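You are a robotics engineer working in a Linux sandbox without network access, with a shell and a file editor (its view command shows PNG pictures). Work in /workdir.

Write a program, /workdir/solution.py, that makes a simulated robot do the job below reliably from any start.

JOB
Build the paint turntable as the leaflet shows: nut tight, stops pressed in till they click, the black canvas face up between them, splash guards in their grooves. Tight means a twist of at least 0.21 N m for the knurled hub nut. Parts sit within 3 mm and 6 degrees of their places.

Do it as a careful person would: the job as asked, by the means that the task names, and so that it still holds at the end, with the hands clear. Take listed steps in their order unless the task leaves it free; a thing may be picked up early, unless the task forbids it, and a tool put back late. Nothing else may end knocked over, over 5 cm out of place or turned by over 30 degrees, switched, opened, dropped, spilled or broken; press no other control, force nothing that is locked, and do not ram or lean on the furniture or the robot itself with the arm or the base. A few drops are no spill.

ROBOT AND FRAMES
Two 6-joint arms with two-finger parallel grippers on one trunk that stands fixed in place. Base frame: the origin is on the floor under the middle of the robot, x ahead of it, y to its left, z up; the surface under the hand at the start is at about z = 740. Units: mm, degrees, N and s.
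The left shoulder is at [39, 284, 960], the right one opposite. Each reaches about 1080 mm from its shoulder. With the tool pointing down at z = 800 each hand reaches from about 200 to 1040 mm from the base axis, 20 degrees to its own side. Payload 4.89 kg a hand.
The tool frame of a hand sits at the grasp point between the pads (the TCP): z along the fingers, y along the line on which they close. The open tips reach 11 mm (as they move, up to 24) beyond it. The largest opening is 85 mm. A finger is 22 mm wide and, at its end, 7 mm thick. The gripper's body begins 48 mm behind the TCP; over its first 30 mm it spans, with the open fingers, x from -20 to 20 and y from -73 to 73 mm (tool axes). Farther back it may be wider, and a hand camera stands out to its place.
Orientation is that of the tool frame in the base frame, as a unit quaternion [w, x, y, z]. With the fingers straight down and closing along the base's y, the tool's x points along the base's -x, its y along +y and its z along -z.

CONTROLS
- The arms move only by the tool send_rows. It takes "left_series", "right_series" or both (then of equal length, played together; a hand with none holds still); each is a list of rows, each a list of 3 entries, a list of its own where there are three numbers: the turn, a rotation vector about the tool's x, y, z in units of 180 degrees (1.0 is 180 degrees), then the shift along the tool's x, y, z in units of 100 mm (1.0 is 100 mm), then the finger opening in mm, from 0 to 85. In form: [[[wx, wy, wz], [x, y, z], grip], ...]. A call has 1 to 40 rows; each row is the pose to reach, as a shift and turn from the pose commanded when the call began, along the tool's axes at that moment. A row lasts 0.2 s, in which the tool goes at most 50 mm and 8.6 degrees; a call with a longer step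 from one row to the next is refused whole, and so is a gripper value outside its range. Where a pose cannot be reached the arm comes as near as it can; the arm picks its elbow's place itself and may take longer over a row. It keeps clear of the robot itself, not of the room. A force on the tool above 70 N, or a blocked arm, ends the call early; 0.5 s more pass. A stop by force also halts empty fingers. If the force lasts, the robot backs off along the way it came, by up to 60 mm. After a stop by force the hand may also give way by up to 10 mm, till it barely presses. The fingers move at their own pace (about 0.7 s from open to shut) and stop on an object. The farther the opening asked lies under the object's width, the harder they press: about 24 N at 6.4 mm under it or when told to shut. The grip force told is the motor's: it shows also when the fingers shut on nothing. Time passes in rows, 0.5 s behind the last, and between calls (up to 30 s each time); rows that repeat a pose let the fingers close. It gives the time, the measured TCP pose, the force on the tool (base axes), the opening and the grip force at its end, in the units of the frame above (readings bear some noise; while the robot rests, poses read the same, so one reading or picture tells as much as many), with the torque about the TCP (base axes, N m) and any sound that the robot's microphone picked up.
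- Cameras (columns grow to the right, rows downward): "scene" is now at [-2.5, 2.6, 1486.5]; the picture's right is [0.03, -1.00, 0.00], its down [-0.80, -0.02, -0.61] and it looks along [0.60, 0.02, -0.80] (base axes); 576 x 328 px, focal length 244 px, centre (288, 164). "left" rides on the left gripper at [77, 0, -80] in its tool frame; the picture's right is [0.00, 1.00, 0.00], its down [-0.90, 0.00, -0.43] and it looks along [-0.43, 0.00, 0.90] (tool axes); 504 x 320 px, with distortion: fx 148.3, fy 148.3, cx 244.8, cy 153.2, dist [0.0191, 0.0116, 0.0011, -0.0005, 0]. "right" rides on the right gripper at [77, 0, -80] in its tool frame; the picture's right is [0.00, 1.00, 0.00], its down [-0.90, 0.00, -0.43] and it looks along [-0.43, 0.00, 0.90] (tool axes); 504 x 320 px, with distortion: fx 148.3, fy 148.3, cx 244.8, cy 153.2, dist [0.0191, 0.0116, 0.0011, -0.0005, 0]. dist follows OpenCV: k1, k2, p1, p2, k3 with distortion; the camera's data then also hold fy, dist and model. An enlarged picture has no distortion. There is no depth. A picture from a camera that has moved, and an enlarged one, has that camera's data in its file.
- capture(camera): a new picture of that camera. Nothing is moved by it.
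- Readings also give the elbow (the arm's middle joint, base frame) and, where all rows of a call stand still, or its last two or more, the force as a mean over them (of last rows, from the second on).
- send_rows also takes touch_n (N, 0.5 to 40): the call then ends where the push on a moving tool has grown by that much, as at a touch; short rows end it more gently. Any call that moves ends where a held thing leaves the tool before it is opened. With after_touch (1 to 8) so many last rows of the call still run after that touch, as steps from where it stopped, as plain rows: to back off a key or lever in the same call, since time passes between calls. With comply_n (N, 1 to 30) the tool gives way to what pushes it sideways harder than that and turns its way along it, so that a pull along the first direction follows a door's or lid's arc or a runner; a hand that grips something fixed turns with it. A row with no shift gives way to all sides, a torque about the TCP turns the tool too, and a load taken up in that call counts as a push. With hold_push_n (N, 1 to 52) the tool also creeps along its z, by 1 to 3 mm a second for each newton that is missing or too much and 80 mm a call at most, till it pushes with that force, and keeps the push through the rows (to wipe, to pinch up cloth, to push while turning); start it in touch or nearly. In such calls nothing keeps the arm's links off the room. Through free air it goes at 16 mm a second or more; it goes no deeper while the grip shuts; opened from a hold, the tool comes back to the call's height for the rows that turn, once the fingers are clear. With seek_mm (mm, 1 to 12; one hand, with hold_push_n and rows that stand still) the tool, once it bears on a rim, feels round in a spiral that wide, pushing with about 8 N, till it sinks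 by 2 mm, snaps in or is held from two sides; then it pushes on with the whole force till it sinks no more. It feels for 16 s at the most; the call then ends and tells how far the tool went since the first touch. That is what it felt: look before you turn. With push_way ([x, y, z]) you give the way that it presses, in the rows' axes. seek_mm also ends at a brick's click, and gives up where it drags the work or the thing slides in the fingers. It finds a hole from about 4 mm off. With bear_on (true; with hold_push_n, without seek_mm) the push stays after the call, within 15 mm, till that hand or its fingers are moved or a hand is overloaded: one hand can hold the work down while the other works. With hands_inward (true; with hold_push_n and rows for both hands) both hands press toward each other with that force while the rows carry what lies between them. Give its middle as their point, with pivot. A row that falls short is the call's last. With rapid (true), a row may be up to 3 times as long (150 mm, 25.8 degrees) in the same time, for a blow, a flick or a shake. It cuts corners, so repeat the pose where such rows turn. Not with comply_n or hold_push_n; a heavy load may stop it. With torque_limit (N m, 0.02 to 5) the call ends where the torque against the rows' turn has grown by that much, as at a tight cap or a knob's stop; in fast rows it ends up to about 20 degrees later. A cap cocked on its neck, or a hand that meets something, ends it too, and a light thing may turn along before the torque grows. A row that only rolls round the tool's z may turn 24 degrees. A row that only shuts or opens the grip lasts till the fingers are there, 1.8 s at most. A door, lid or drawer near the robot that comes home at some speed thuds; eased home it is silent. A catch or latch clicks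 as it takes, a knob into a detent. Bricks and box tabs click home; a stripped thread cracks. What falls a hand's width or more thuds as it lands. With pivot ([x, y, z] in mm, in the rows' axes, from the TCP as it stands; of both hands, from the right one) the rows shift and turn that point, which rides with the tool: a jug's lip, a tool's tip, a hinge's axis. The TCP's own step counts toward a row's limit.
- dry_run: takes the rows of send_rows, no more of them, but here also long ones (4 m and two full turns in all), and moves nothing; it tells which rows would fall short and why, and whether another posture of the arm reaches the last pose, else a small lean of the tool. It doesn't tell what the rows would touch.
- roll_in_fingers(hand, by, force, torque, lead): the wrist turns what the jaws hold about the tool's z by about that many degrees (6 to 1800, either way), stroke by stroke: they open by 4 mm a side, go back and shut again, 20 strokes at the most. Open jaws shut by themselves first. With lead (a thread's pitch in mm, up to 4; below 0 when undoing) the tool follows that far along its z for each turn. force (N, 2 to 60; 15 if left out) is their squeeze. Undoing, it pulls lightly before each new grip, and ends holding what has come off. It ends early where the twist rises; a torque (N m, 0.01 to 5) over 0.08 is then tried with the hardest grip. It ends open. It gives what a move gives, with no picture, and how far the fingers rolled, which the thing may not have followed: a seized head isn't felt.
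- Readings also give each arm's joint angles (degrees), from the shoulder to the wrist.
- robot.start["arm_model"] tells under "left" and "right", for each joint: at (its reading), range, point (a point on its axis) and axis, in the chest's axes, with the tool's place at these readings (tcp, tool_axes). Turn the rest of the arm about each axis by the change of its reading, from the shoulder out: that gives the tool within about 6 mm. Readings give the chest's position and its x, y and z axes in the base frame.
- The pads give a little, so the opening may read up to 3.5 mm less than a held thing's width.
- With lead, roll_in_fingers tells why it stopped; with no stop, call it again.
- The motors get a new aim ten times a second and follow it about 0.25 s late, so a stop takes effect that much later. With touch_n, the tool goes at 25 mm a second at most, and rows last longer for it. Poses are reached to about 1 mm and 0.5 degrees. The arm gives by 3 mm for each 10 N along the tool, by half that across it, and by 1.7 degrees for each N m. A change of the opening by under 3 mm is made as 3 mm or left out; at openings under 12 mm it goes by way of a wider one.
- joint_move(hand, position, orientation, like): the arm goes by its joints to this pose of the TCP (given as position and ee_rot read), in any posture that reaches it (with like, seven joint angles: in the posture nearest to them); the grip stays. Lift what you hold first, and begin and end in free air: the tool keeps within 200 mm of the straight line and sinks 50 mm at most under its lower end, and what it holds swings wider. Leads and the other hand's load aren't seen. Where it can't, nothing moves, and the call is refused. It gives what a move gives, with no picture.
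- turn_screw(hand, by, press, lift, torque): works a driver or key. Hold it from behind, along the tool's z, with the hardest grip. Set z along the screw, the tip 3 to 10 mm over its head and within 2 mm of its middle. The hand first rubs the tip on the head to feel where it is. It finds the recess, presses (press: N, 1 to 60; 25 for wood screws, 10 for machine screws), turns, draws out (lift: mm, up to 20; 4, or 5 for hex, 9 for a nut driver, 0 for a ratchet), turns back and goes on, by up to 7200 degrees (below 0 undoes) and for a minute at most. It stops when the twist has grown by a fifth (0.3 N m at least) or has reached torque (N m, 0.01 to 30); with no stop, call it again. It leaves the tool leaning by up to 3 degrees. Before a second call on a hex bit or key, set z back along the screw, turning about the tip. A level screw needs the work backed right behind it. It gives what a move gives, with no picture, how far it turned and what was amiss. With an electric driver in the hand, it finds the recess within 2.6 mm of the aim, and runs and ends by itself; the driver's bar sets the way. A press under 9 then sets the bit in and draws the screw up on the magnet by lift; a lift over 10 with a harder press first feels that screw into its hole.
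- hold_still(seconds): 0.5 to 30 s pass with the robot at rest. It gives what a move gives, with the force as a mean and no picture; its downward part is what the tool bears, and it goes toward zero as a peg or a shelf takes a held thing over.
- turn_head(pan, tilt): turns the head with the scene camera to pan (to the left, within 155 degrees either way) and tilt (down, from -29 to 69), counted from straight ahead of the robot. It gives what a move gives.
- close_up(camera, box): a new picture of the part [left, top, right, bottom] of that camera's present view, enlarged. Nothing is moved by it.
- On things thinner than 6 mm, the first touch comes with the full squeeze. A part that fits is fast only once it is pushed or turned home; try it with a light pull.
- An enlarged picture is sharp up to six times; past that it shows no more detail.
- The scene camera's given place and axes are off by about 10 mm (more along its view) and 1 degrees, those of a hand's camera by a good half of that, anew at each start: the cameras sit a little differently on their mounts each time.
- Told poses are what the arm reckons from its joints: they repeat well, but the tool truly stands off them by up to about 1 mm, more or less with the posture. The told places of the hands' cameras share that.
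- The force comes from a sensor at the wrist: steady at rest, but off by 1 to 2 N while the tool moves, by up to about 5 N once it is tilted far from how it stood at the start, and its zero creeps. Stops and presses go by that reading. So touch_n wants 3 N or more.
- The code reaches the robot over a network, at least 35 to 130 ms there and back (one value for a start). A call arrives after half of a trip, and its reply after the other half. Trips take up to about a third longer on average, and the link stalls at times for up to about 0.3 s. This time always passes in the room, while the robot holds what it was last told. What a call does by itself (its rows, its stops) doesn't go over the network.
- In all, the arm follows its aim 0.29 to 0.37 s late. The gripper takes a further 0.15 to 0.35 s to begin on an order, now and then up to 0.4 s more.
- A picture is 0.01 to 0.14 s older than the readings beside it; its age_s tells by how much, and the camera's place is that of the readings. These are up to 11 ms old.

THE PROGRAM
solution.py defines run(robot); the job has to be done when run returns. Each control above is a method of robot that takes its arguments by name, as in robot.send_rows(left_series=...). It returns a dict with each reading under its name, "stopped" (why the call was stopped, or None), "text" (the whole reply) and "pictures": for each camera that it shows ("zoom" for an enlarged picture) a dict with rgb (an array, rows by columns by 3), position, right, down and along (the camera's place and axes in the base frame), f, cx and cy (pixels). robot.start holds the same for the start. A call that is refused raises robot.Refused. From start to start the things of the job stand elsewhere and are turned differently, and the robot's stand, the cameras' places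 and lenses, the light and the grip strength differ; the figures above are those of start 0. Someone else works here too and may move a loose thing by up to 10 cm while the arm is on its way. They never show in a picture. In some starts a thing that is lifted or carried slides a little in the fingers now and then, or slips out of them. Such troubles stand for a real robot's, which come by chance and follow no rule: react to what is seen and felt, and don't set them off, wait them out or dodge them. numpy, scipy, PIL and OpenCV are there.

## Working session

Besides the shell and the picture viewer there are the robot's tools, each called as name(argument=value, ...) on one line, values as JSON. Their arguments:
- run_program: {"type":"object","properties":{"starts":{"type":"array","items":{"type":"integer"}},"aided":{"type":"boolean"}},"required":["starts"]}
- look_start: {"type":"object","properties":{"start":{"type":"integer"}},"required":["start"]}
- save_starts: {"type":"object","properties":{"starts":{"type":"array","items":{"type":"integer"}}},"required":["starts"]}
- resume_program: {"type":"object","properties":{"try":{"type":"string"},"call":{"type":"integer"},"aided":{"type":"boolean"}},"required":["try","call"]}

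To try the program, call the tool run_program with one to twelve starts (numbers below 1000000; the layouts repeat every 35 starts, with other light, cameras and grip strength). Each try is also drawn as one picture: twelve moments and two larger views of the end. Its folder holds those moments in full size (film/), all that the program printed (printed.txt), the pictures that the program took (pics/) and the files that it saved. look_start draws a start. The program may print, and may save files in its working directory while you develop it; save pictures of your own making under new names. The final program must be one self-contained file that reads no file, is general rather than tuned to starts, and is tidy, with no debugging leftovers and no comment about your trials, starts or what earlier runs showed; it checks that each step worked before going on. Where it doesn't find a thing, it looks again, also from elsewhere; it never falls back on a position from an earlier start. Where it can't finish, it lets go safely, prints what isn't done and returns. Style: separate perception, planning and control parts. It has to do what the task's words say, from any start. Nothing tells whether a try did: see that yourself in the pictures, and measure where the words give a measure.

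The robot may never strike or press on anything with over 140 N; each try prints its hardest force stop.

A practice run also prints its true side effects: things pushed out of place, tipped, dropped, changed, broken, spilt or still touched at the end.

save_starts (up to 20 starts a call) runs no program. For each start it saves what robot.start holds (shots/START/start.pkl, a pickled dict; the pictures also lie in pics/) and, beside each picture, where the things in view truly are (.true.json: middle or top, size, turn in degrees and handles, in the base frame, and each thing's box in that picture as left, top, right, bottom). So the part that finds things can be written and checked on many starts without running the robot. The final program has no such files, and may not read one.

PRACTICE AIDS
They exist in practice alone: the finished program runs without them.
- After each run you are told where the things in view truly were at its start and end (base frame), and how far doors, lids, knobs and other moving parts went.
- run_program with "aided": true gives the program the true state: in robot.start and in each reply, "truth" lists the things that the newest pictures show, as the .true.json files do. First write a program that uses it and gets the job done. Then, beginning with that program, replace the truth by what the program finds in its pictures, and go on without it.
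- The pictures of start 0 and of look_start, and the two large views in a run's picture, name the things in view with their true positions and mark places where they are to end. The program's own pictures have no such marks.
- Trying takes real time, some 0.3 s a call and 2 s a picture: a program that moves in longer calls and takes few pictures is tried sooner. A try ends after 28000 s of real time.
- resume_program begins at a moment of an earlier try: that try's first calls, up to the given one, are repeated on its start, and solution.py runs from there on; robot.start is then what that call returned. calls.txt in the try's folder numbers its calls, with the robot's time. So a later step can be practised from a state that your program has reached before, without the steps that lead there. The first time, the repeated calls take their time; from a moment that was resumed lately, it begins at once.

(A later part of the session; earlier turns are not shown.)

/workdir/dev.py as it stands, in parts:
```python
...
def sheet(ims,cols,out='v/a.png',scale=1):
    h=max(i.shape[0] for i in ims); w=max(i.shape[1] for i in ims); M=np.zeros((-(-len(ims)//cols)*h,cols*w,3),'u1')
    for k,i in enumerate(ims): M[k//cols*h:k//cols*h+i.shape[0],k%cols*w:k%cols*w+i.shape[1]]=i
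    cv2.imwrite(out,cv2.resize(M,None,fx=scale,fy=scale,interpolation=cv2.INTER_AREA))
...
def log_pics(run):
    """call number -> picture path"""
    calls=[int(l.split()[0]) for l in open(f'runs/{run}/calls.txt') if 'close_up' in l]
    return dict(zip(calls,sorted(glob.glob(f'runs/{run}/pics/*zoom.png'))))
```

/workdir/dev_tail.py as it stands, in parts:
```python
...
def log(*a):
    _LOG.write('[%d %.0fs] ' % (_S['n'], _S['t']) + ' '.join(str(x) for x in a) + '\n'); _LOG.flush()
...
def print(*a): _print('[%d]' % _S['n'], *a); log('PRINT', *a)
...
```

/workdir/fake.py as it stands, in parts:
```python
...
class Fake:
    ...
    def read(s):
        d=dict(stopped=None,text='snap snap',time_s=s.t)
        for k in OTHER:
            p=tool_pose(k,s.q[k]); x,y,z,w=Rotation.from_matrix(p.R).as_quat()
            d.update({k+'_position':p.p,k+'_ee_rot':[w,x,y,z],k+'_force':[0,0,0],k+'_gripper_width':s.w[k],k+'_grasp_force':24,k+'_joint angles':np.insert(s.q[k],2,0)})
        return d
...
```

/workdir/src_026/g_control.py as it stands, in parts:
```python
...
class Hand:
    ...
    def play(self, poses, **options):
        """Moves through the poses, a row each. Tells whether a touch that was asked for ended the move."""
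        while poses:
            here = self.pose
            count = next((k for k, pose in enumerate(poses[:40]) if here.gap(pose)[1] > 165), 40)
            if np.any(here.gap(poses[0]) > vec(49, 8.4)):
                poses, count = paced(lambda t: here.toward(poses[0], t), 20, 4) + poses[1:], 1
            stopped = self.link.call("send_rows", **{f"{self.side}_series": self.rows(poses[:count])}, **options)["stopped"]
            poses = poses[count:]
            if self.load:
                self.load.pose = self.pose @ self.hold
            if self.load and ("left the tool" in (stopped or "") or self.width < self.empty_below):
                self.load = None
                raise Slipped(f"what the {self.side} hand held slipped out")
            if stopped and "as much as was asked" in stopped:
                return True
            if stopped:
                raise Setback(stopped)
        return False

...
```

```bash
cd /workdir; cat > lg.sh <<'E'
#!/bin/bash
# lg.sh run [from] [to] : compact log
awk -v a=${2:-0} -v b=${3:-99999} '{n=substr($1,2)+0; if(n>=a && n<=b) print}' runs/$1/log.txt | grep -v "send_rows" | sed -e 's/splash guard/guard/; s/merit [0-9.]* //; s/ shown [0-9.]*//; s/  */ /g; s/hold change/hc/; s/truetilt/tt/' | cut -c1-${4:-170}
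E
chmod +x lg.sh; ./lg.sh 027_start8 40 170; echo; ./lg.sh 027_start10 40 400 | head -70
```

```text
[44 119s] stock [ 707.25 -189.25 740. ] -3.1751417051966335 [('washe', 841.0, 49.0), ('hub n', 266.0, 45.0), ('stop', 447.0, 135.0), ('thrus', 338.0, -232.0), ('green', 1
[45 123s] plan stop left cost 0.8 wide 39 drop 0.0
[45 123s] tour stop
[46 123s] sight l stop sup 0.95 col 0.96 n 112 (1 fits) moved [-0.23 -0.89] 0.0 | err [ 0.6 -0.4 0. ] yaw 0.0 tt 0
[48 128s] seize l stop True width 26.0 force 25.4 tool [446.6 134.6 779.9] [ 0.01 0. -1. ]
[51 134s] load l stop sup 0.97 col 0.80 n 85 (2 fits) hc [-0.13 -0.02 -0. ] [-0. -0.01 -0. ] | err [ 0.3 -1. 0.3] yaw 0.0 tt 0
[53 138s] load l stop sup 0.95 col 0.35 n 89 (2 fits) hc [ 0. 0.23 -0. ] [ 0.03 -0.02 0. ] | err [ 1.2 -0.8 -0.5] yaw 0.0 tt 1
[57 143s] lower True off [ 0.11 -0.08 0.3 ]
[60 150s] plan stop left cost 1.2 wide 39 drop 0.0
[60 150s] tour stop
[61 150s] sight l stop sup 0.95 col 0.98 n 112 (1 fits) moved [-0.08 -0.6 ] -0.0 | err [ 0.6 -0.3 0. ] yaw 0.0 tt 0
[64 156s] seize l stop True width 26.0 force 24.7 tool [393. 134.4 779.5] [-0. -0.01 -1. ]
[67 162s] load l stop sup 0.97 col 0.88 n 91 (2 fits) hc [-0.77 0.17 -0. ] [-0.29 -0.39 -0. ] | err [ 0.6 -0.7 0.1] yaw 0.0 tt 0
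[68 164s] FALLEN stop from [533.95 62.87 856.81]
[71 167s] truth [([445.0, 135.0, 761.0], -180.0, 0), ([571.0, 39.0, 769.0], -52.0, 126), ([338.0, 135.0, 761.0], -180.0, 0)]
[73 170s] truth [([445.0, 135.0, 761.0], -180.0, 0), ([571.0, 39.0, 769.0], -52.0, 126), ([338.0, 135.0, 761.0], -180.0, 0)]
[73 170s] FAILED Missing('fallen')
[74 175s] plan stop left cost 0.8 wide 39 drop 0.0
[74 175s] tour stop
[75 175s] sight l stop sup 0.96 col 0.99 n 112 (1 fits) moved [ 0.4 -0.08] 0.0 | err [ 0.8 -0.1 0. ] yaw 0.0 tt 0
[77 180s] seize l stop True width 26.0 force 25.4 tool [338.3 135.4 780.6] [ 0. -0. -1.]
[80 186s] load l stop sup 0.96 col 0.83 n 91 (2 fits) hc [-0.33 -0.29 -0. ] [-0.12 -0.18 -0. ] | err [ 1.2 -0.9 -0.5] yaw 0.0 tt 0
[82 190s] load l stop sup 0.95 col 0.28 n 91 (2 fits) hc [0.55 0. 0. ] [-0.11 0.08 -0. ] | err [ 0.6 -0.6 -0.1] yaw 0.0 tt 1
[85 195s] lower True off [-0.67 -0.09 0.1 ]
[90 204s] sight l canvas sup 0.86 col 1.00 n 158 (1 fits) moved [-0.31 0.14] -0.1 | err [-1. -0.9 0. ] yaw -0.0 tt 0
[90 204s] FAILED Missing('no hand can get at the canvas')
[92 212s] plan guard left cost 0.6 wide 22 drop 0.0
[93 212s] sight l guard sup 0.99 col 0.39 n 118 (3 fits) moved [0.08 0.26] -0.0 | err [ 0.5 -0.8 0.5] yaw -0.0 tt 0
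[95 218s] seize l guard True width 4.8 force 24.1 tool [ 343.2 -157.3 842.6] [-0. -0. -1.]
[98 226s] sight l base sup 0.92 col 0.98 n 249 (1 fits) moved [-0.46 -0.75] 0.0 | err [ 0.1 -0.4 0.5] yaw -0.0 tt 0
[100 228s] load l guard sup 1.00 col 0.62 n 64 (2 fits) hc [ 1.32 0.44 -0. ] [-0.01 0.75 -0.08] | err [ 0.4 -1.2 -0. ] yaw -0.2 tt 0
[102 234s] lower True off [0.53 0.1 1.41]
[105 237s] sight l guard sup 0.99 col 0.91 n 124 (1 fits) moved [0.36 0.14] 0.1 | err [-0.1 -1.3 0.5] yaw 0.0 tt 0
[106 242s] plan guard left cost 0.5 wide 22 drop 0.0
[107 242s] sight l guard sup 0.99 col 0.72 n 124 (1 fits) moved [0.62 0.09] 0.1 | err [0.4 0.2 0.5] yaw 0.0 tt 0
[109 247s] seize l guard True width 4.8 force 23.0 tool [ 343.1 -123.1 842.1] [-0. -0. -1.]
[112 255s] sight l base sup 0.92 col 0.99 n 235 (1 fits) moved [0.1 0.1] 0.0 | err [ 0.2 -0.3 0.5] yaw -0.0 tt 0
[114 256s] load l guard sup 0.99 col 0.64 n 72 (2 fits) hc [ 0.25 0.2 -0. ] [ 0. 0.57 -0.16] | err [ 0.3 -0.4 -0.7] yaw 0.2 tt 0
[119 266s] lower True off [ 0.26 -0.22 0.48]
[122 269s] sight l guard sup 0.98 col 0.84 n 169 (1 fits) moved [-0.25 -0.47] 0.1 | err [ 0.9 -0.3 0.5] yaw 0.1 tt 0
[123 274s] plan guard left cost 0.5 wide 22 drop 0.0
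[124 274s] sight l guard sup 0.99 col 0.50 n 133 (1 fits) moved [ 1.33 -0.31] 0.1 | err [ 0.4 -0.8 0.5] yaw 0.0 tt 0
[126 278s] seize l guard True width 5.3 force 23.2 tool [343.2 -87.6 842.8] [ 0. 0. -1.]
[129 286s] sight l base sup 0.95 col 0.99 n 206 (1 fits) moved [-0.15 0.02] 0.0 | err [ 0. -0.3 0.5] yaw -0.0 tt 0
[131 288s] load l guard sup 0.98 col 0.55 n 111 (2 fits) hc [ 1.71 0.42 -0. ] [-0.05 1.21 -0.14] | err [ 0.7 -0.6 0.1] yaw -0.0 tt 0
[138 296s] lower False off [ 0.08 -0.17 62.45]
[141 299s] sight l base sup 0.94 col 0.99 n 207 (1 fits) moved [-0.08 0.02] -0.0 | err [-0.1 -0.3 0.5] yaw -0.0 tt 0
[143 301s] load l guard sup 0.88 col 0.59 n 67 (2 fits) hc [-0.48 0.05 -0. ] [ 0. -0.3 0.06] | err [ 0.3 0.2 -1.6] yaw -0.1 tt 4
[154 315s] lower False off [-0.67 -0.3 33.26]
[157 319s] sight l base sup 0.93 col 0.98 n 205 (1 fits) moved [ 0.04 -0.01] 0.0 | err [-0. -0.3 0.5] yaw -0.0 tt 0
[159 320s] load l guard sup 0.93 col 0.44 n 100 (47 fits) hc [-18.72 0.64 -8.46] [ -0.47 -12.97 -0.09] | err [ 0.1 -1.8 0.5] yaw 0.1 tt 17
[164 329s] lower False off [ 0.15 3.41 50.16]
[167 332s] sight l base sup 0.92 col 0.99 n 193 (1 fits) moved [ 0.05 -0.03] -0.1 | err [ 0. -0.3 0.5] yaw -0.1 tt 0
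[169 334s] load l guard sup 0.98 col 0.63 n 98 (47 fits) hc [-2.04 0.22 -0. ] [-0.1 -1.47 -0.05] | err [ 0.8 -1.3 -1.6] yaw 0.0 tt 7

[41 120s] stock [ 705.16 -303.75 740. ] 0.09369289699302769 [('washe', 892.0, -51.0), ('stop', 497.0, 35.0), ('hub n', 336.0, -66.0), ('washe', 892.0, 21.0), ('splas', 41
[43 125s] plan stop left cost 0.7 wide 39 drop 0.0
[43 125s] tour stop
[44 125s] sight l stop sup 0.95 col 1.00 n 112 (1 fits) moved [ 0.75 -0.15] 0.0 | err [1.3 0.1 0. ] yaw 0.0 tt 0
[46 130s] seize l stop True width 26.0 force 37.9 tool [497.1 35.5 780.5] [ 0. 0.01 -1. ]
[49 136s] load l stop sup 0.94 col 0.81 n 92 (2 fits) hc [0.23 0.42 0. ] [ 0.54 -0.22 0. ] | err [0.7 0.7 0.9] yaw 0.0 tt 2
[51 139s] load l stop sup 0.90 col 0.27 n 91 (2 fits) hc [-0.35 -0.23 0. ] [ 0.4 -0.03 0. ] | err [ 1.5 0.2 -0. ] yaw 0.0 tt 1
[55 145s] lower True off [0.3 0.13 0.1 ]
[58 150s] plan stop left cost 0.7 wide 39 drop 0.0
[58 150s] tour stop
[59 150s] sight l stop sup 0.96 col 1.00 n 112 (1 fits) moved [0.6 0.22] -0.0 | err [0.8 0.2 0. ] yaw 0.0 tt 0
[61 156s] seize l stop True width 26.0 force 37.7 tool [442.5 34.7 779.9] [-0. -0. -1.]
[64 162s] load l stop sup 0.94 col 0.91 n 88 (2 fits) hc [-0.58 0.12 0. ] [-0.05 -0.31 -0. ] | err [1.6 0.8 0.2] yaw 0.0 tt 0
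[66 166s] load l stop sup 0.92 col 0.43 n 89 (2 fits) hc [0.18 0.06 0. ] [-0.07 -0.03 -0. ] | err [0.7 0.5 0.6] yaw 0.0 tt 0
[69 171s] lower True off [-0.15 -0.08 0.09]
[72 176s] plan stop left cost 0.8 wide 39 drop 0.0
[72 176s] tour stop
[73 176s] sight l stop sup 0.94 col 1.00 n 112 (1 fits) moved [ 0.81 -0.43] -0.0 | err [ 1. -0.1 0. ] yaw 0.0 tt 0
[75 181s] seize l stop True width 26.0 force 38.3 tool [388.8 34.8 779.9] [ 0. 0.01 -1. ]
[78 187s] load l stop sup 0.93 col 0.89 n 93 (2 fits) hc [ 0.02 -0.37 0. ] [ 0.14 -0.19 0. ] | err [0.5 0.5 0.4] yaw 0.0 tt 0
[80 191s] load l stop sup 0.93 col 0.58 n 89 (2 fits) hc [-0.08 0.49 0. ] [ 0.01 -0.06 0. ] | err [ 1.3 -0.1 0.9] yaw 0.0 tt 0
[83 196s] lower True off [ 0.05 -0.01 0.49]
[88 206s] sight l canvas sup 0.80 col 1.00 n 158 (1 fits) moved [ 0.61 -0.92] -0.0 | err [-0.1 -0. 0. ] yaw 0.1 tt 0
[88 206s] FAILED Missing('no hand can get at the canvas')
[91 220s] plan guard right cost 1.2 wide 22 drop 0.0
[92 220s] sight r guard sup 0.87 col 0.94 n 118 (1 fits) moved [0.05 1.47] -0.1 | err [0.9 1.7 0.5] yaw 0.0 tt 0
[96 227s] seize r guard True width 4.8 force 36.2 tool [ 394. -256.2 842.2] [ 0.01 -0.01 -1. ]
[99 236s] sight r base sup 0.91 col 0.97 n 255 (1 fits) moved [0.07 0. ] 0.0 | err [0.3 1.1 0.5] yaw -0.0 tt 0
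[101 237s] load r guard sup 0.93 col 0.60 n 62 (47 fits) hc [ 9.21 -0.07 -4.48] [-0.38 -0.77 -0. ] | err [ 0.6 -8. 4.8] yaw 0.2 tt 0
[108 248s] lower False off [-0.83 -0.38 47.99]
[111 251s] sight r base sup 0.93 col 0.97 n 259 (1 fits) moved [-0.24 -0.06] 0.0 | err [0.1 1.1 0.5] yaw 0.0 tt 0
[113 253s] load r guard sup 0.99 col 0.54 n 47 (47 fits) hc [-18.29 0.03 -7.2 ] [ 0.23 -12.43 -0.03] | err [-0.1 -6.5 4.5] yaw 0.1 tt 13
[118 260s] lower False off [ 0.21 -0.65 65.91]
[121 263s] sight r base sup 0.92 col 0.97 n 216 (1 fits) moved [0.15 0.19] 0.0 | err [0.2 1.3 0.5] yaw 0.0 tt 0
[123 265s] load r guard sup 0.95 col 0.62 n 47 (2 fits) hc [ 0.29 -0.21 -0. ] [-0.01 -3.37 0.14] | err [ 0.4 -10.5 4.1] yaw 0.1 tt 5
[128 271s] lower False off [ 0.02 0.19 71.1 ]
[131 274s] sight r base sup 0.93 col 0.97 n 260 (1 fits) moved [ 0.04 -0.01] -0.0 | err [0.3 1.2 0.5] yaw 0.0 tt 0
[133 276s] load r guard sup 0.89 col 0.50 n 52 (47 fits) hc [-2.33 -0.27 0. ] [ 0. -2.32 -0.15] | err [ 0.6 -9.9 10.3] yaw 0.2 tt 2
[138 284s] lower False off [-0.79 0.55 39.4 ]
[141 288s] sight r base sup 0.89 col 0.97 n 245 (1 fits) moved [-0.06 -0.19] -0.0 | err [0.2 1.1 0.5] yaw -0.0 tt 0
[143 290s] load r guard sup 0.84 col 0.47 n 52 (47 fits) hc [-0.02 0.17 3.02] [ 0.13 -10.76 0.16] | err [ 0.4 -30.8 -2.6] yaw 0.0 tt 21
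[148 298s] lower False off [-0.27 -0.47 57.72]
[151 301s] sight r base sup 0.88 col 0.91 n 190 (1 fits) moved [0.34 0.57] 0.1 | err [0.5 1.6 0.5] yaw 0.0 tt 0
[153 303s] load r guard sup 0.82 col 0.53 n 63 (2 fits) hc [-0.49 -0.6 0. ] [-0.02 -0.81 0.1 ] | err [ 0.6 -31.2 2.7] yaw -0.0 tt 10
[158 310s] lower False off [ 0.79 0.12 59.04]
[161 313s] sight r base sup 0.90 col 0.97 n 187 (1 fits) moved [-0.19 -0.11] -0.0 | err [0.4 1.5 0.5] yaw -0.0 tt 0
[163 315s] load r guard sup 0.74 col 0.60 n 70 (47 fits) hc [ 9.61 -0.06 6.98] [ 0.34 -3.7 -0.07] | err [ 0.8 -46.8 1.7] yaw 0.2 tt 10
[168 324s] load r guard sup 0.81 col 0.60 n 76 (47 fits) hc [-20.23 0.79 -10.64] [ 0.66 -6.86 0.4 ] | err [-29.4 0.9 1.6] yaw 0.5 tt 6
[172 331s] lower False off [ 0.59 -0.08 5.51]
[174 332s] load r guard sup 0.89 col 0.64 n 65 (47 fits) hc [-22.28 -0.16 -10.28] [-0.05 2.79 0.09] | err [-3.3 0.6 -1.8] yaw 0.4 tt 1
[178 340s] lower True off [0.8 0.29 1.66]
[180 343s] FAILED Setback('the right hand does not get to [827. -71. 919.]')
[181 346s] END cpu 44 pics 44
```

```bash
cd /workdir; grep -E "STEP|END" runs/026_start1/log.txt | cut -c1-90; ./lg.sh 027_start12 40 400 | cut -c1-150 | tail -22; sed -n 66,70p runs/027_start8/calls.txt | cut -c1-250; nproc; ls -la --time-style=full-iso runs/027_start8/ | head -20
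```

```text
[0 0s] === STEP 0 find the kit cpu 1 pics 0
[55 157s] === STEP 1 lay the first washer on the base cpu 44 pics 24
[71 191s] === STEP 2 put on the thrust bearing cpu 47 pics 28
[89 229s] === STEP 3 put on the hub cpu 50 pics 32
[107 261s] === STEP 4 lay in the orange arm cpu 52 pics 36
[127 306s] === STEP 5 lay the green arm across it cpu 56 pics 40
[148 345s] === STEP 6 lay on the second washer cpu 60 pics 46
[166 382s] === STEP 7 put on the nut cpu 63 pics 51
[180 408s] === STEP 8 tighten the nut cpu 66 pics 55
[200 622s] === STEP 9 put in the stops cpu 68 pics 60
[277 760s] === STEP 10 press the stops home cpu 80 pics 82
[304 836s] === STEP 11 lay in the canvas cpu 87 pics 86
[331 910s] END cpu 111 pics 97
[63 157s] load l stop sup 0.98 col 0.34 n 86 (2 fits) hc [-0.18 -0.06 -0. ] [ 0. -0.06 0. ] | err [ 2.1 -0.5 -0.9] yaw 0.0 tt 0
[66 161s] lower False off [ 0.79 -0.1 7.7 ]
[68 162s] load l stop sup 0.96 col 0.34 n 90 (2 fits) hc [-0.52 -0.35 -0. ] [ 0.04 -0.05 0. ] | err [ 1.7 -0.3 -0.6] yaw 0.0 tt 0
[73 168s] lower False off [ 0.08 -0.64 9. ]
[75 169s] load l stop sup 0.98 col 0.34 n 83 (2 fits) hc [ 0.32 0.52 -0. ] [0. 0.01 0. ] | err [ 1.7 -0.4 -1. ] yaw 0.0 tt 0
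[80 176s] lower True off [ 0.47 -0.42 -0.8 ]
[83 181s] plan stop left cost 1.0 wide 39 drop 0.0
[83 181s] tour stop
[84 181s] sight l stop sup 0.97 col 0.99 n 112 (1 fits) moved [ 0.18 -0.22] 0.0 | err [ 1.1 -0.7 0. ] yaw 0.0 tt 0
[86 185s] seize l stop True width 26.0 force 23.4 tool [339.4 234.2 780.5] [ 0. -0.01 -1. ]
[89 191s] load l stop sup 0.98 col 0.81 n 84 (2 fits) hc [-0.95 -0.22 -0. ] [-0.04 -0.59 -0. ] | err [ 1.6 -0.6 -0.8] yaw 0.0 tt 1
[91 196s] load l stop sup 0.96 col 0.29 n 86 (2 fits) hc [ 0.33 -0. -0. ] [-0.07 -0.11 -0. ] | err [ 1.5 -0.5 0.2] yaw 0.0 tt 1
[95 201s] lower True off [ 0.31 0.03 -0.3 ]
[99 209s] sight l canvas sup 0.82 col 1.00 n 158 (1 fits) moved [0.45 0.52] -0.0 | err [-0.1 -0.1 0. ] yaw 0.1 tt 0
[100 216s] plan canvas left cost 1.8 wide 52 drop 0.0
[100 216s] tour canvas
[102 221s] seize l canvas True width 16.5 force 26.4 tool [925. 248. 804.3] [ 0. -0.94 -0.33]
[106 237s] sight r canvas sup 1.00 col 1.00 n 115 (2 fits) moved [ -1.26 -12.78] -1.2 | err [-1. -0.4 0.8] yaw 0.2 tt 0
[106 237s] load l canvas sup 1.00 col 1.00 n 115 (2 fits) hc [ 1.37 -0.06 12.74] [-0.32 1.24 -0.08] | err [-1. -0.4 0.8] yaw 0.2 tt 0
[108 245s] FAILED NoWay('the left arm does not reach [925. 261. 813.]')
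[108 245s] PRINT Stopped, as the left arm does not reach [925. 261. 813.]. Not done: light.
[112 256s] END cpu 35 pics 30
66 161.7 s send_rows
67 161.8 s close_up
68 163.9 s send_rows
69 165.4 s send_rows
70 166.8 s send_rows
2
total 2672
drwxr-xr-x  4 agent agent    4096 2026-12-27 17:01:01.289759532 +0000 .
drwxr-xr-x 49 agent agent    4096 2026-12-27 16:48:08.869794220 +0000 ..
-rw-r--r--  1 agent agent    6540 1970-01-01 00:00:00.000000000 +0000 calls.txt
-rw-r--r--  1 agent agent  763842 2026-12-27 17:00:11.573761765 +0000 cases.pkl
drwxr-xr-x  2 agent agent    4096 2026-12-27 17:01:01.269759533 +0000 film
-rw-r--r--  1 agent agent 1789943 1970-01-01 00:00:00.000000000 +0000 film.png
-rw-r--r--  1 agent agent   25218 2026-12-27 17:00:33.397172789 +0000 log.txt
drwxr-xr-x  2 agent agent    4096 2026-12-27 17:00:11.508532287 +0000 pics
-rw-r--r--  1 agent agent      79 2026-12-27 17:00:22.378464474 +0000 printed.txt
-rw-r--r--  1 agent agent  111204 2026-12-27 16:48:08.829950338 +0000 solution.py
-rw-r--r--  1 agent agent    6333 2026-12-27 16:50:37.752912122 +0000 state_01.json
```

```bash
cd /workdir; cat dev.py fake.py t20.py ed.py
```

```text
import glob,json,os,sys,time
exec(''.join(open('src/'+f).read() for f in sorted(os.listdir('src')) if f[0] in 'abcdef'))
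np.set_printoptions(precision=2,suppress=True,linewidth=160)
def pic(p):
    d=json.load(open(p[:-4]+'.json')); d['rgb']=cv2.imread(p)[:,:,::-1].copy(); return d
CAM=Pose((77,0,-80),np.c_[[0,1,0],[-.9037,0,-.4282],[-.4282,0,.9037]])
def hand_view(p,w=85,corr=Pose()):
    v=View(pic(p),corr); tool=v.told@CAM.inv(); v.tool=tool; v.blockers=[s.placed(tool) for s in gripper_blockers(w)]; return v
def draw(view,items,scale=2):
    im=cv2.resize((view.rgb[:,:,::-1]*255).astype('u1'),None,fx=scale,fy=scale,interpolation=cv2.INTER_CUBIC)
    for shape,pose,*o in items:
        m=Match(view,shape,pose,o[0] if o else [],1.5)
        for p,off,w in zip(view.project(pose(m.points)),m.offsets,m.weights):
            good=w>.5 and abs(off)<1.2
            cv2.circle(im,tuple(int(round((c+.5)*scale*4-2)) for c in p),4,(0,255,255) if good else (255,0,255),-1,cv2.LINE_AA,2)
    return im
def sheet(ims,cols,out='v/a.png',scale=1):
    h=max(i.shape[0] for i in ims); w=max(i.shape[1] for i in ims); M=np.zeros((-(-len(ims)//cols)*h,cols*w,3),'u1')
    for k,i in enumerate(ims): M[k//cols*h:k//cols*h+i.shape[0],k%cols*w:k%cols*w+i.shape[1]]=i
    cv2.imwrite(out,cv2.resize(M,None,fx=scale,fy=scale,interpolation=cv2.INTER_AREA))
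from truth_list import truth
def T(s,name): return [t for t in truth(s%35) if name in t['name']]
def survey_pics(s): return sorted(glob.glob(f'runs/021_start{s}/pics/*.png'))[-17:]
STARTS=[0,1,5,8,9,12,15,17,45]
def run_state(run,k=1):
    d=json.load(open(f'runs/{run}/state_{k:02d}.json')); return d
def mount_of(run,side,k=1): return Pose(*run_state(run,k)['hands'][side]['mount'])
def log_pics(run):
    """call number -> picture path"""
    calls=[int(l.split()[0]) for l in open(f'runs/{run}/calls.txt') if 'close_up' in l]
    return dict(zip(calls,sorted(glob.glob(f'runs/{run}/pics/*zoom.png'))))
"""kinematic stand-in: fake.py layouts..."""
exec(open('t7.py').read().split("\nif __name__")[0])
import traceback
class Fake:
    class Refused(Exception): pass
    def __init__(s):
        s.q={k:solve_joints(k,PARKED[k]) for k in OTHER}; s.w={k:85. for k in OTHER}; s.t=0; s.n=0; s.job=None; s.worst=(99,)
        s.start=dict(s.read(),pictures={k:dict(f=148,cx=245,cy=153,rgb=np.zeros((320,504,3))) for k in OTHER})
    def read(s):
        d=dict(stopped=None,text='snap snap',time_s=s.t)
        for k in OTHER:
            p=tool_pose(k,s.q[k]); x,y,z,w=Rotation.from_matrix(p.R).as_quat()
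            d.update({k+'_position':p.p,k+'_ee_rot':[w,x,y,z],k+'_force':[0,0,0],k+'_gripper_width':s.w[k],k+'_grasp_force':24,k+'_joint angles':np.insert(s.q[k],2,0)})
        return d
    def send_rows(s,touch_n=None,**a):
        s.n+=1
        for key,rows in a.items():
            k=key[:-7]; P=tool_pose(k,s.q[k]); last=P; assert 0<len(rows)<=40
            for w,x,g in rows:
                p=P@Pose(np.array(x)*100,rot(np.array(w)*180)); d=last.gap(p); assert d[0]<=50 and d[1]<=8.6,d; last=p
                q=solve_joints(k,p,near_roll=s.q[k][5])
                if q is None or np.any(q<JOINT_LOW-4) or np.any(q>JOINT_HIGH+4) or np.abs(q-s.q[k]).max()>25: print('  JOINTS',k,q,s.q[k]); assert q is not None
                s.q[k]=q
            h=s.job.rig.hands[k]; s.w[k]=max(g,s.w[k]) if h.load else g
        s.t+=.2*len(rows)+.7
        return s.read()
    def roll_in_fingers(s,**a): return dict(s.read(),stopped='torque asked',**{'fingers rolled':2200})
_seize=Hand.seize
def seize(h,thing,g):
    j=h.jaws
    def jaws(o): j(o); h.link.robot.w[h.side]=g.width; h.link.readings[h.side+'_gripper_width']=g.width
    h.jaws=jaws; r=_seize(h,thing,g); del h.jaws; return r
Hand.seize=seize
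Lookout.sight=lambda s,hand,thing,*a,**k: thing.pose
Lookout.measure_load=lambda s,h: None
_feel=Hand.feel
Hand.feel=lambda h,p,f,step=4.: _feel(h,p,f,step) or (1. if f==3. and step==2. else 0.)
def press(r,tools,push): r.play_both({k:[t.raised(d) for d in (15,0,35)] for k,t in tools.items()}); return 2
Rig.press_both=press
def make(s):
    R=Fake(); j=Job(R); R.job=j; b=bench_of(s); j.bench.__dict__.update(b.__dict__); return R,j
if __name__=='__main__':
  for s in [int(a) for a in sys.argv[1:]]:
    R,j=make(s); out=[]; c00=time.process_time()
    for name,f in j.steps()[1:]:
        t0,c0=R.t,time.process_time()
        try: j.perform(name,f)
        except Exception as e: print(s,name,repr(e),traceback.format_exc()[-1500:]); break
        out.append('%.0f+%.0f'%(R.t-t0,time.process_time()-c0))
    j.withdraw(); print(s,' '.join(out),'| total %.0f+%.0f'%(R.t,time.process_time()-c00),flush=True)
import sys
src=open('fake.py').read().rsplit('\nif __name__',1)[0]; exec(src)
SHAPES = {s.name: s for s in (BASE, HUB, LEAFLET, ORANGE_BAR, GREEN_BAR, WASHER, BEARING, NUT, STOP, CANVAS, GUARD)}
def from_state(path):
    S=json.load(open(path)); R=Fake(); 
    for k in OTHER: R.q[k]=np.delete(S['readings'][k+'_joint angles'],2); R.w[k]=S['readings'][k+'_gripper_width']
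    R.start.update(R.read()); j=Job(R); R.job=j; b=j.bench
    things=[Thing(SHAPES[n],Pose(*p)) for n,p,_ in S['things']]
    for t,(_,_,k) in zip(things,S['things']): t.parent=None if k is None else things[k]
    b.base,b.leaflet,b.things=things[0],things[1],things[2:]
    b.holders=[Solid(Pose(*p),h,r) for p,h,r in S['holders']]
    for k in OTHER: j.rig.hands[k].grip=S['hands'][k]['grip']
    return R,j
if __name__=='__main__':
    R,j=from_state('runs/023_start8/state_11.json')
    for t in j.bench.things: print(t.shape.name,t.pose.p,round(t.pose.yaw,1),t.parent and t.parent.shape.name)
    print(j.bench.base.pose.p,j.bench.base.pose.yaw,j.bench.leaflet.pose.p)
    hub=j.the(HUB); rotor=[t for t in j.bench.things if t.rides_on(hub)]
    sp=j.rig.space_alone(j.left,rotor); sp2=j.rig.space(j.left)
    for end in bar_ends(j.bars()):
        tool=straddle(end,94,0,36)
        print(round(end.yaw),[round(sp.cost(tool.turned(a*EZ,hub.pose.p),gripper_balls(36)),1) for a in range(-45,46,15)], sp.joints(tool), sp2.gaps(solve_joints('left',tool.raised(40)),gripper_balls(36)).min())
    for name,f in j.steps()[11:]:
        try: j.perform(name,f); print(name,'ok')
        except Exception as e: print(traceback.format_exc()[-800:]); break
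def sub(path,*pairs):
    s=open(path).read()
    for a,b in zip(pairs[::2],pairs[1::2]):
        assert s.count(a)==1,(path,s.count(a),a[:80])
        s=s.replace(a,b)
    open(path,'w').write(s)
def between(path,start,end,new):
    s=open(path).read(); i=s.index(start); j=len(s) if end is None else s.index(end,i)
    open(path,'w').write(s[:i]+new+s[j:])
```

```bash
cd /workdir; sed -n 99,112p runs/027_start12/calls.txt | tr '\n' ';'; echo; grep -E "^\[10[0-9] " runs/027_start12/log.txt | cut -c1-200; python3 -c "
exec(open('dev.py').read())
P=log_pics('027_start12'); ks=sorted(P)[-3:]; print(ks)
sheet([cv2.imread(P[k]) for k in ks]+[cv2.imread(f) for f in sorted(glob.glob('runs/027_start12/film/*'))[9:12]],3,scale=0.8)"; ls runs/027_start12/film
```

```text
99 209.5 s close_up;100 215.8 s send_rows;101 218.9 s send_rows;102 220.9 s send_rows;103 223.8 s send_rows;104 230.2 s send_rows;105 237.1 s send_rows;106 237.1 s close_up;107 244.0 s send_rows;108 244.9 s send_rows;109 247.6 s send_rows;110 248.9 s send_rows;111 250.7 s send_rows;112 256.0 s send_rows;
[100 216s] plan canvas left cost 1.8 wide 52 drop 0.0
[100 216s] tour canvas
[101 219s]    send_rows [('l', [925.2, 247.7, 803.8], [-2.2, 0.5, 2.2], 52.5)]   
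[102 221s] seize l canvas True width 16.5 force 26.4 tool [925.  248.  804.3] [ 0.   -0.94 -0.33]
[106 237s] sight r canvas merit 1.00 sup 1.00 col 1.00 shown 0.96 n 115 (2 fits) moved [ -1.26 -12.78] -1.2 | err [-1.  -0.4  0.8] yaw 0.2 truetilt 0
[106 237s] load l canvas merit 1.00 sup 1.00 col 1.00 shown 0.96 n 115 (2 fits) hold change [ 1.37 -0.06 12.74] [-0.32  1.24 -0.08]  | err [-1.  -0.4  0.8] yaw 0.2 truetilt 0
[108 245s] FAILED NoWay('the left arm does not reach [925. 261. 813.]')
[108 245s] PRINT Stopped, as the left arm does not reach [925. 261. 813.]. Not done: light.
[109 248s]    send_rows [('l', [606.2, 167.4, 816.2], [-2.8, 0.4, 2.8], 14.0)] stopped in row 11 (left hand): the force on the tool changed by as much as was asked; the commanded pose now l  
[91, 99, 106]
00_0s.png
01_12s.png
02_24s.png
03_48s.png
04_68s.png
05_96s.png
06_113s.png
07_137s.png
08_162s.png
09_191s.png
10_216s.png
11_256s.png
```

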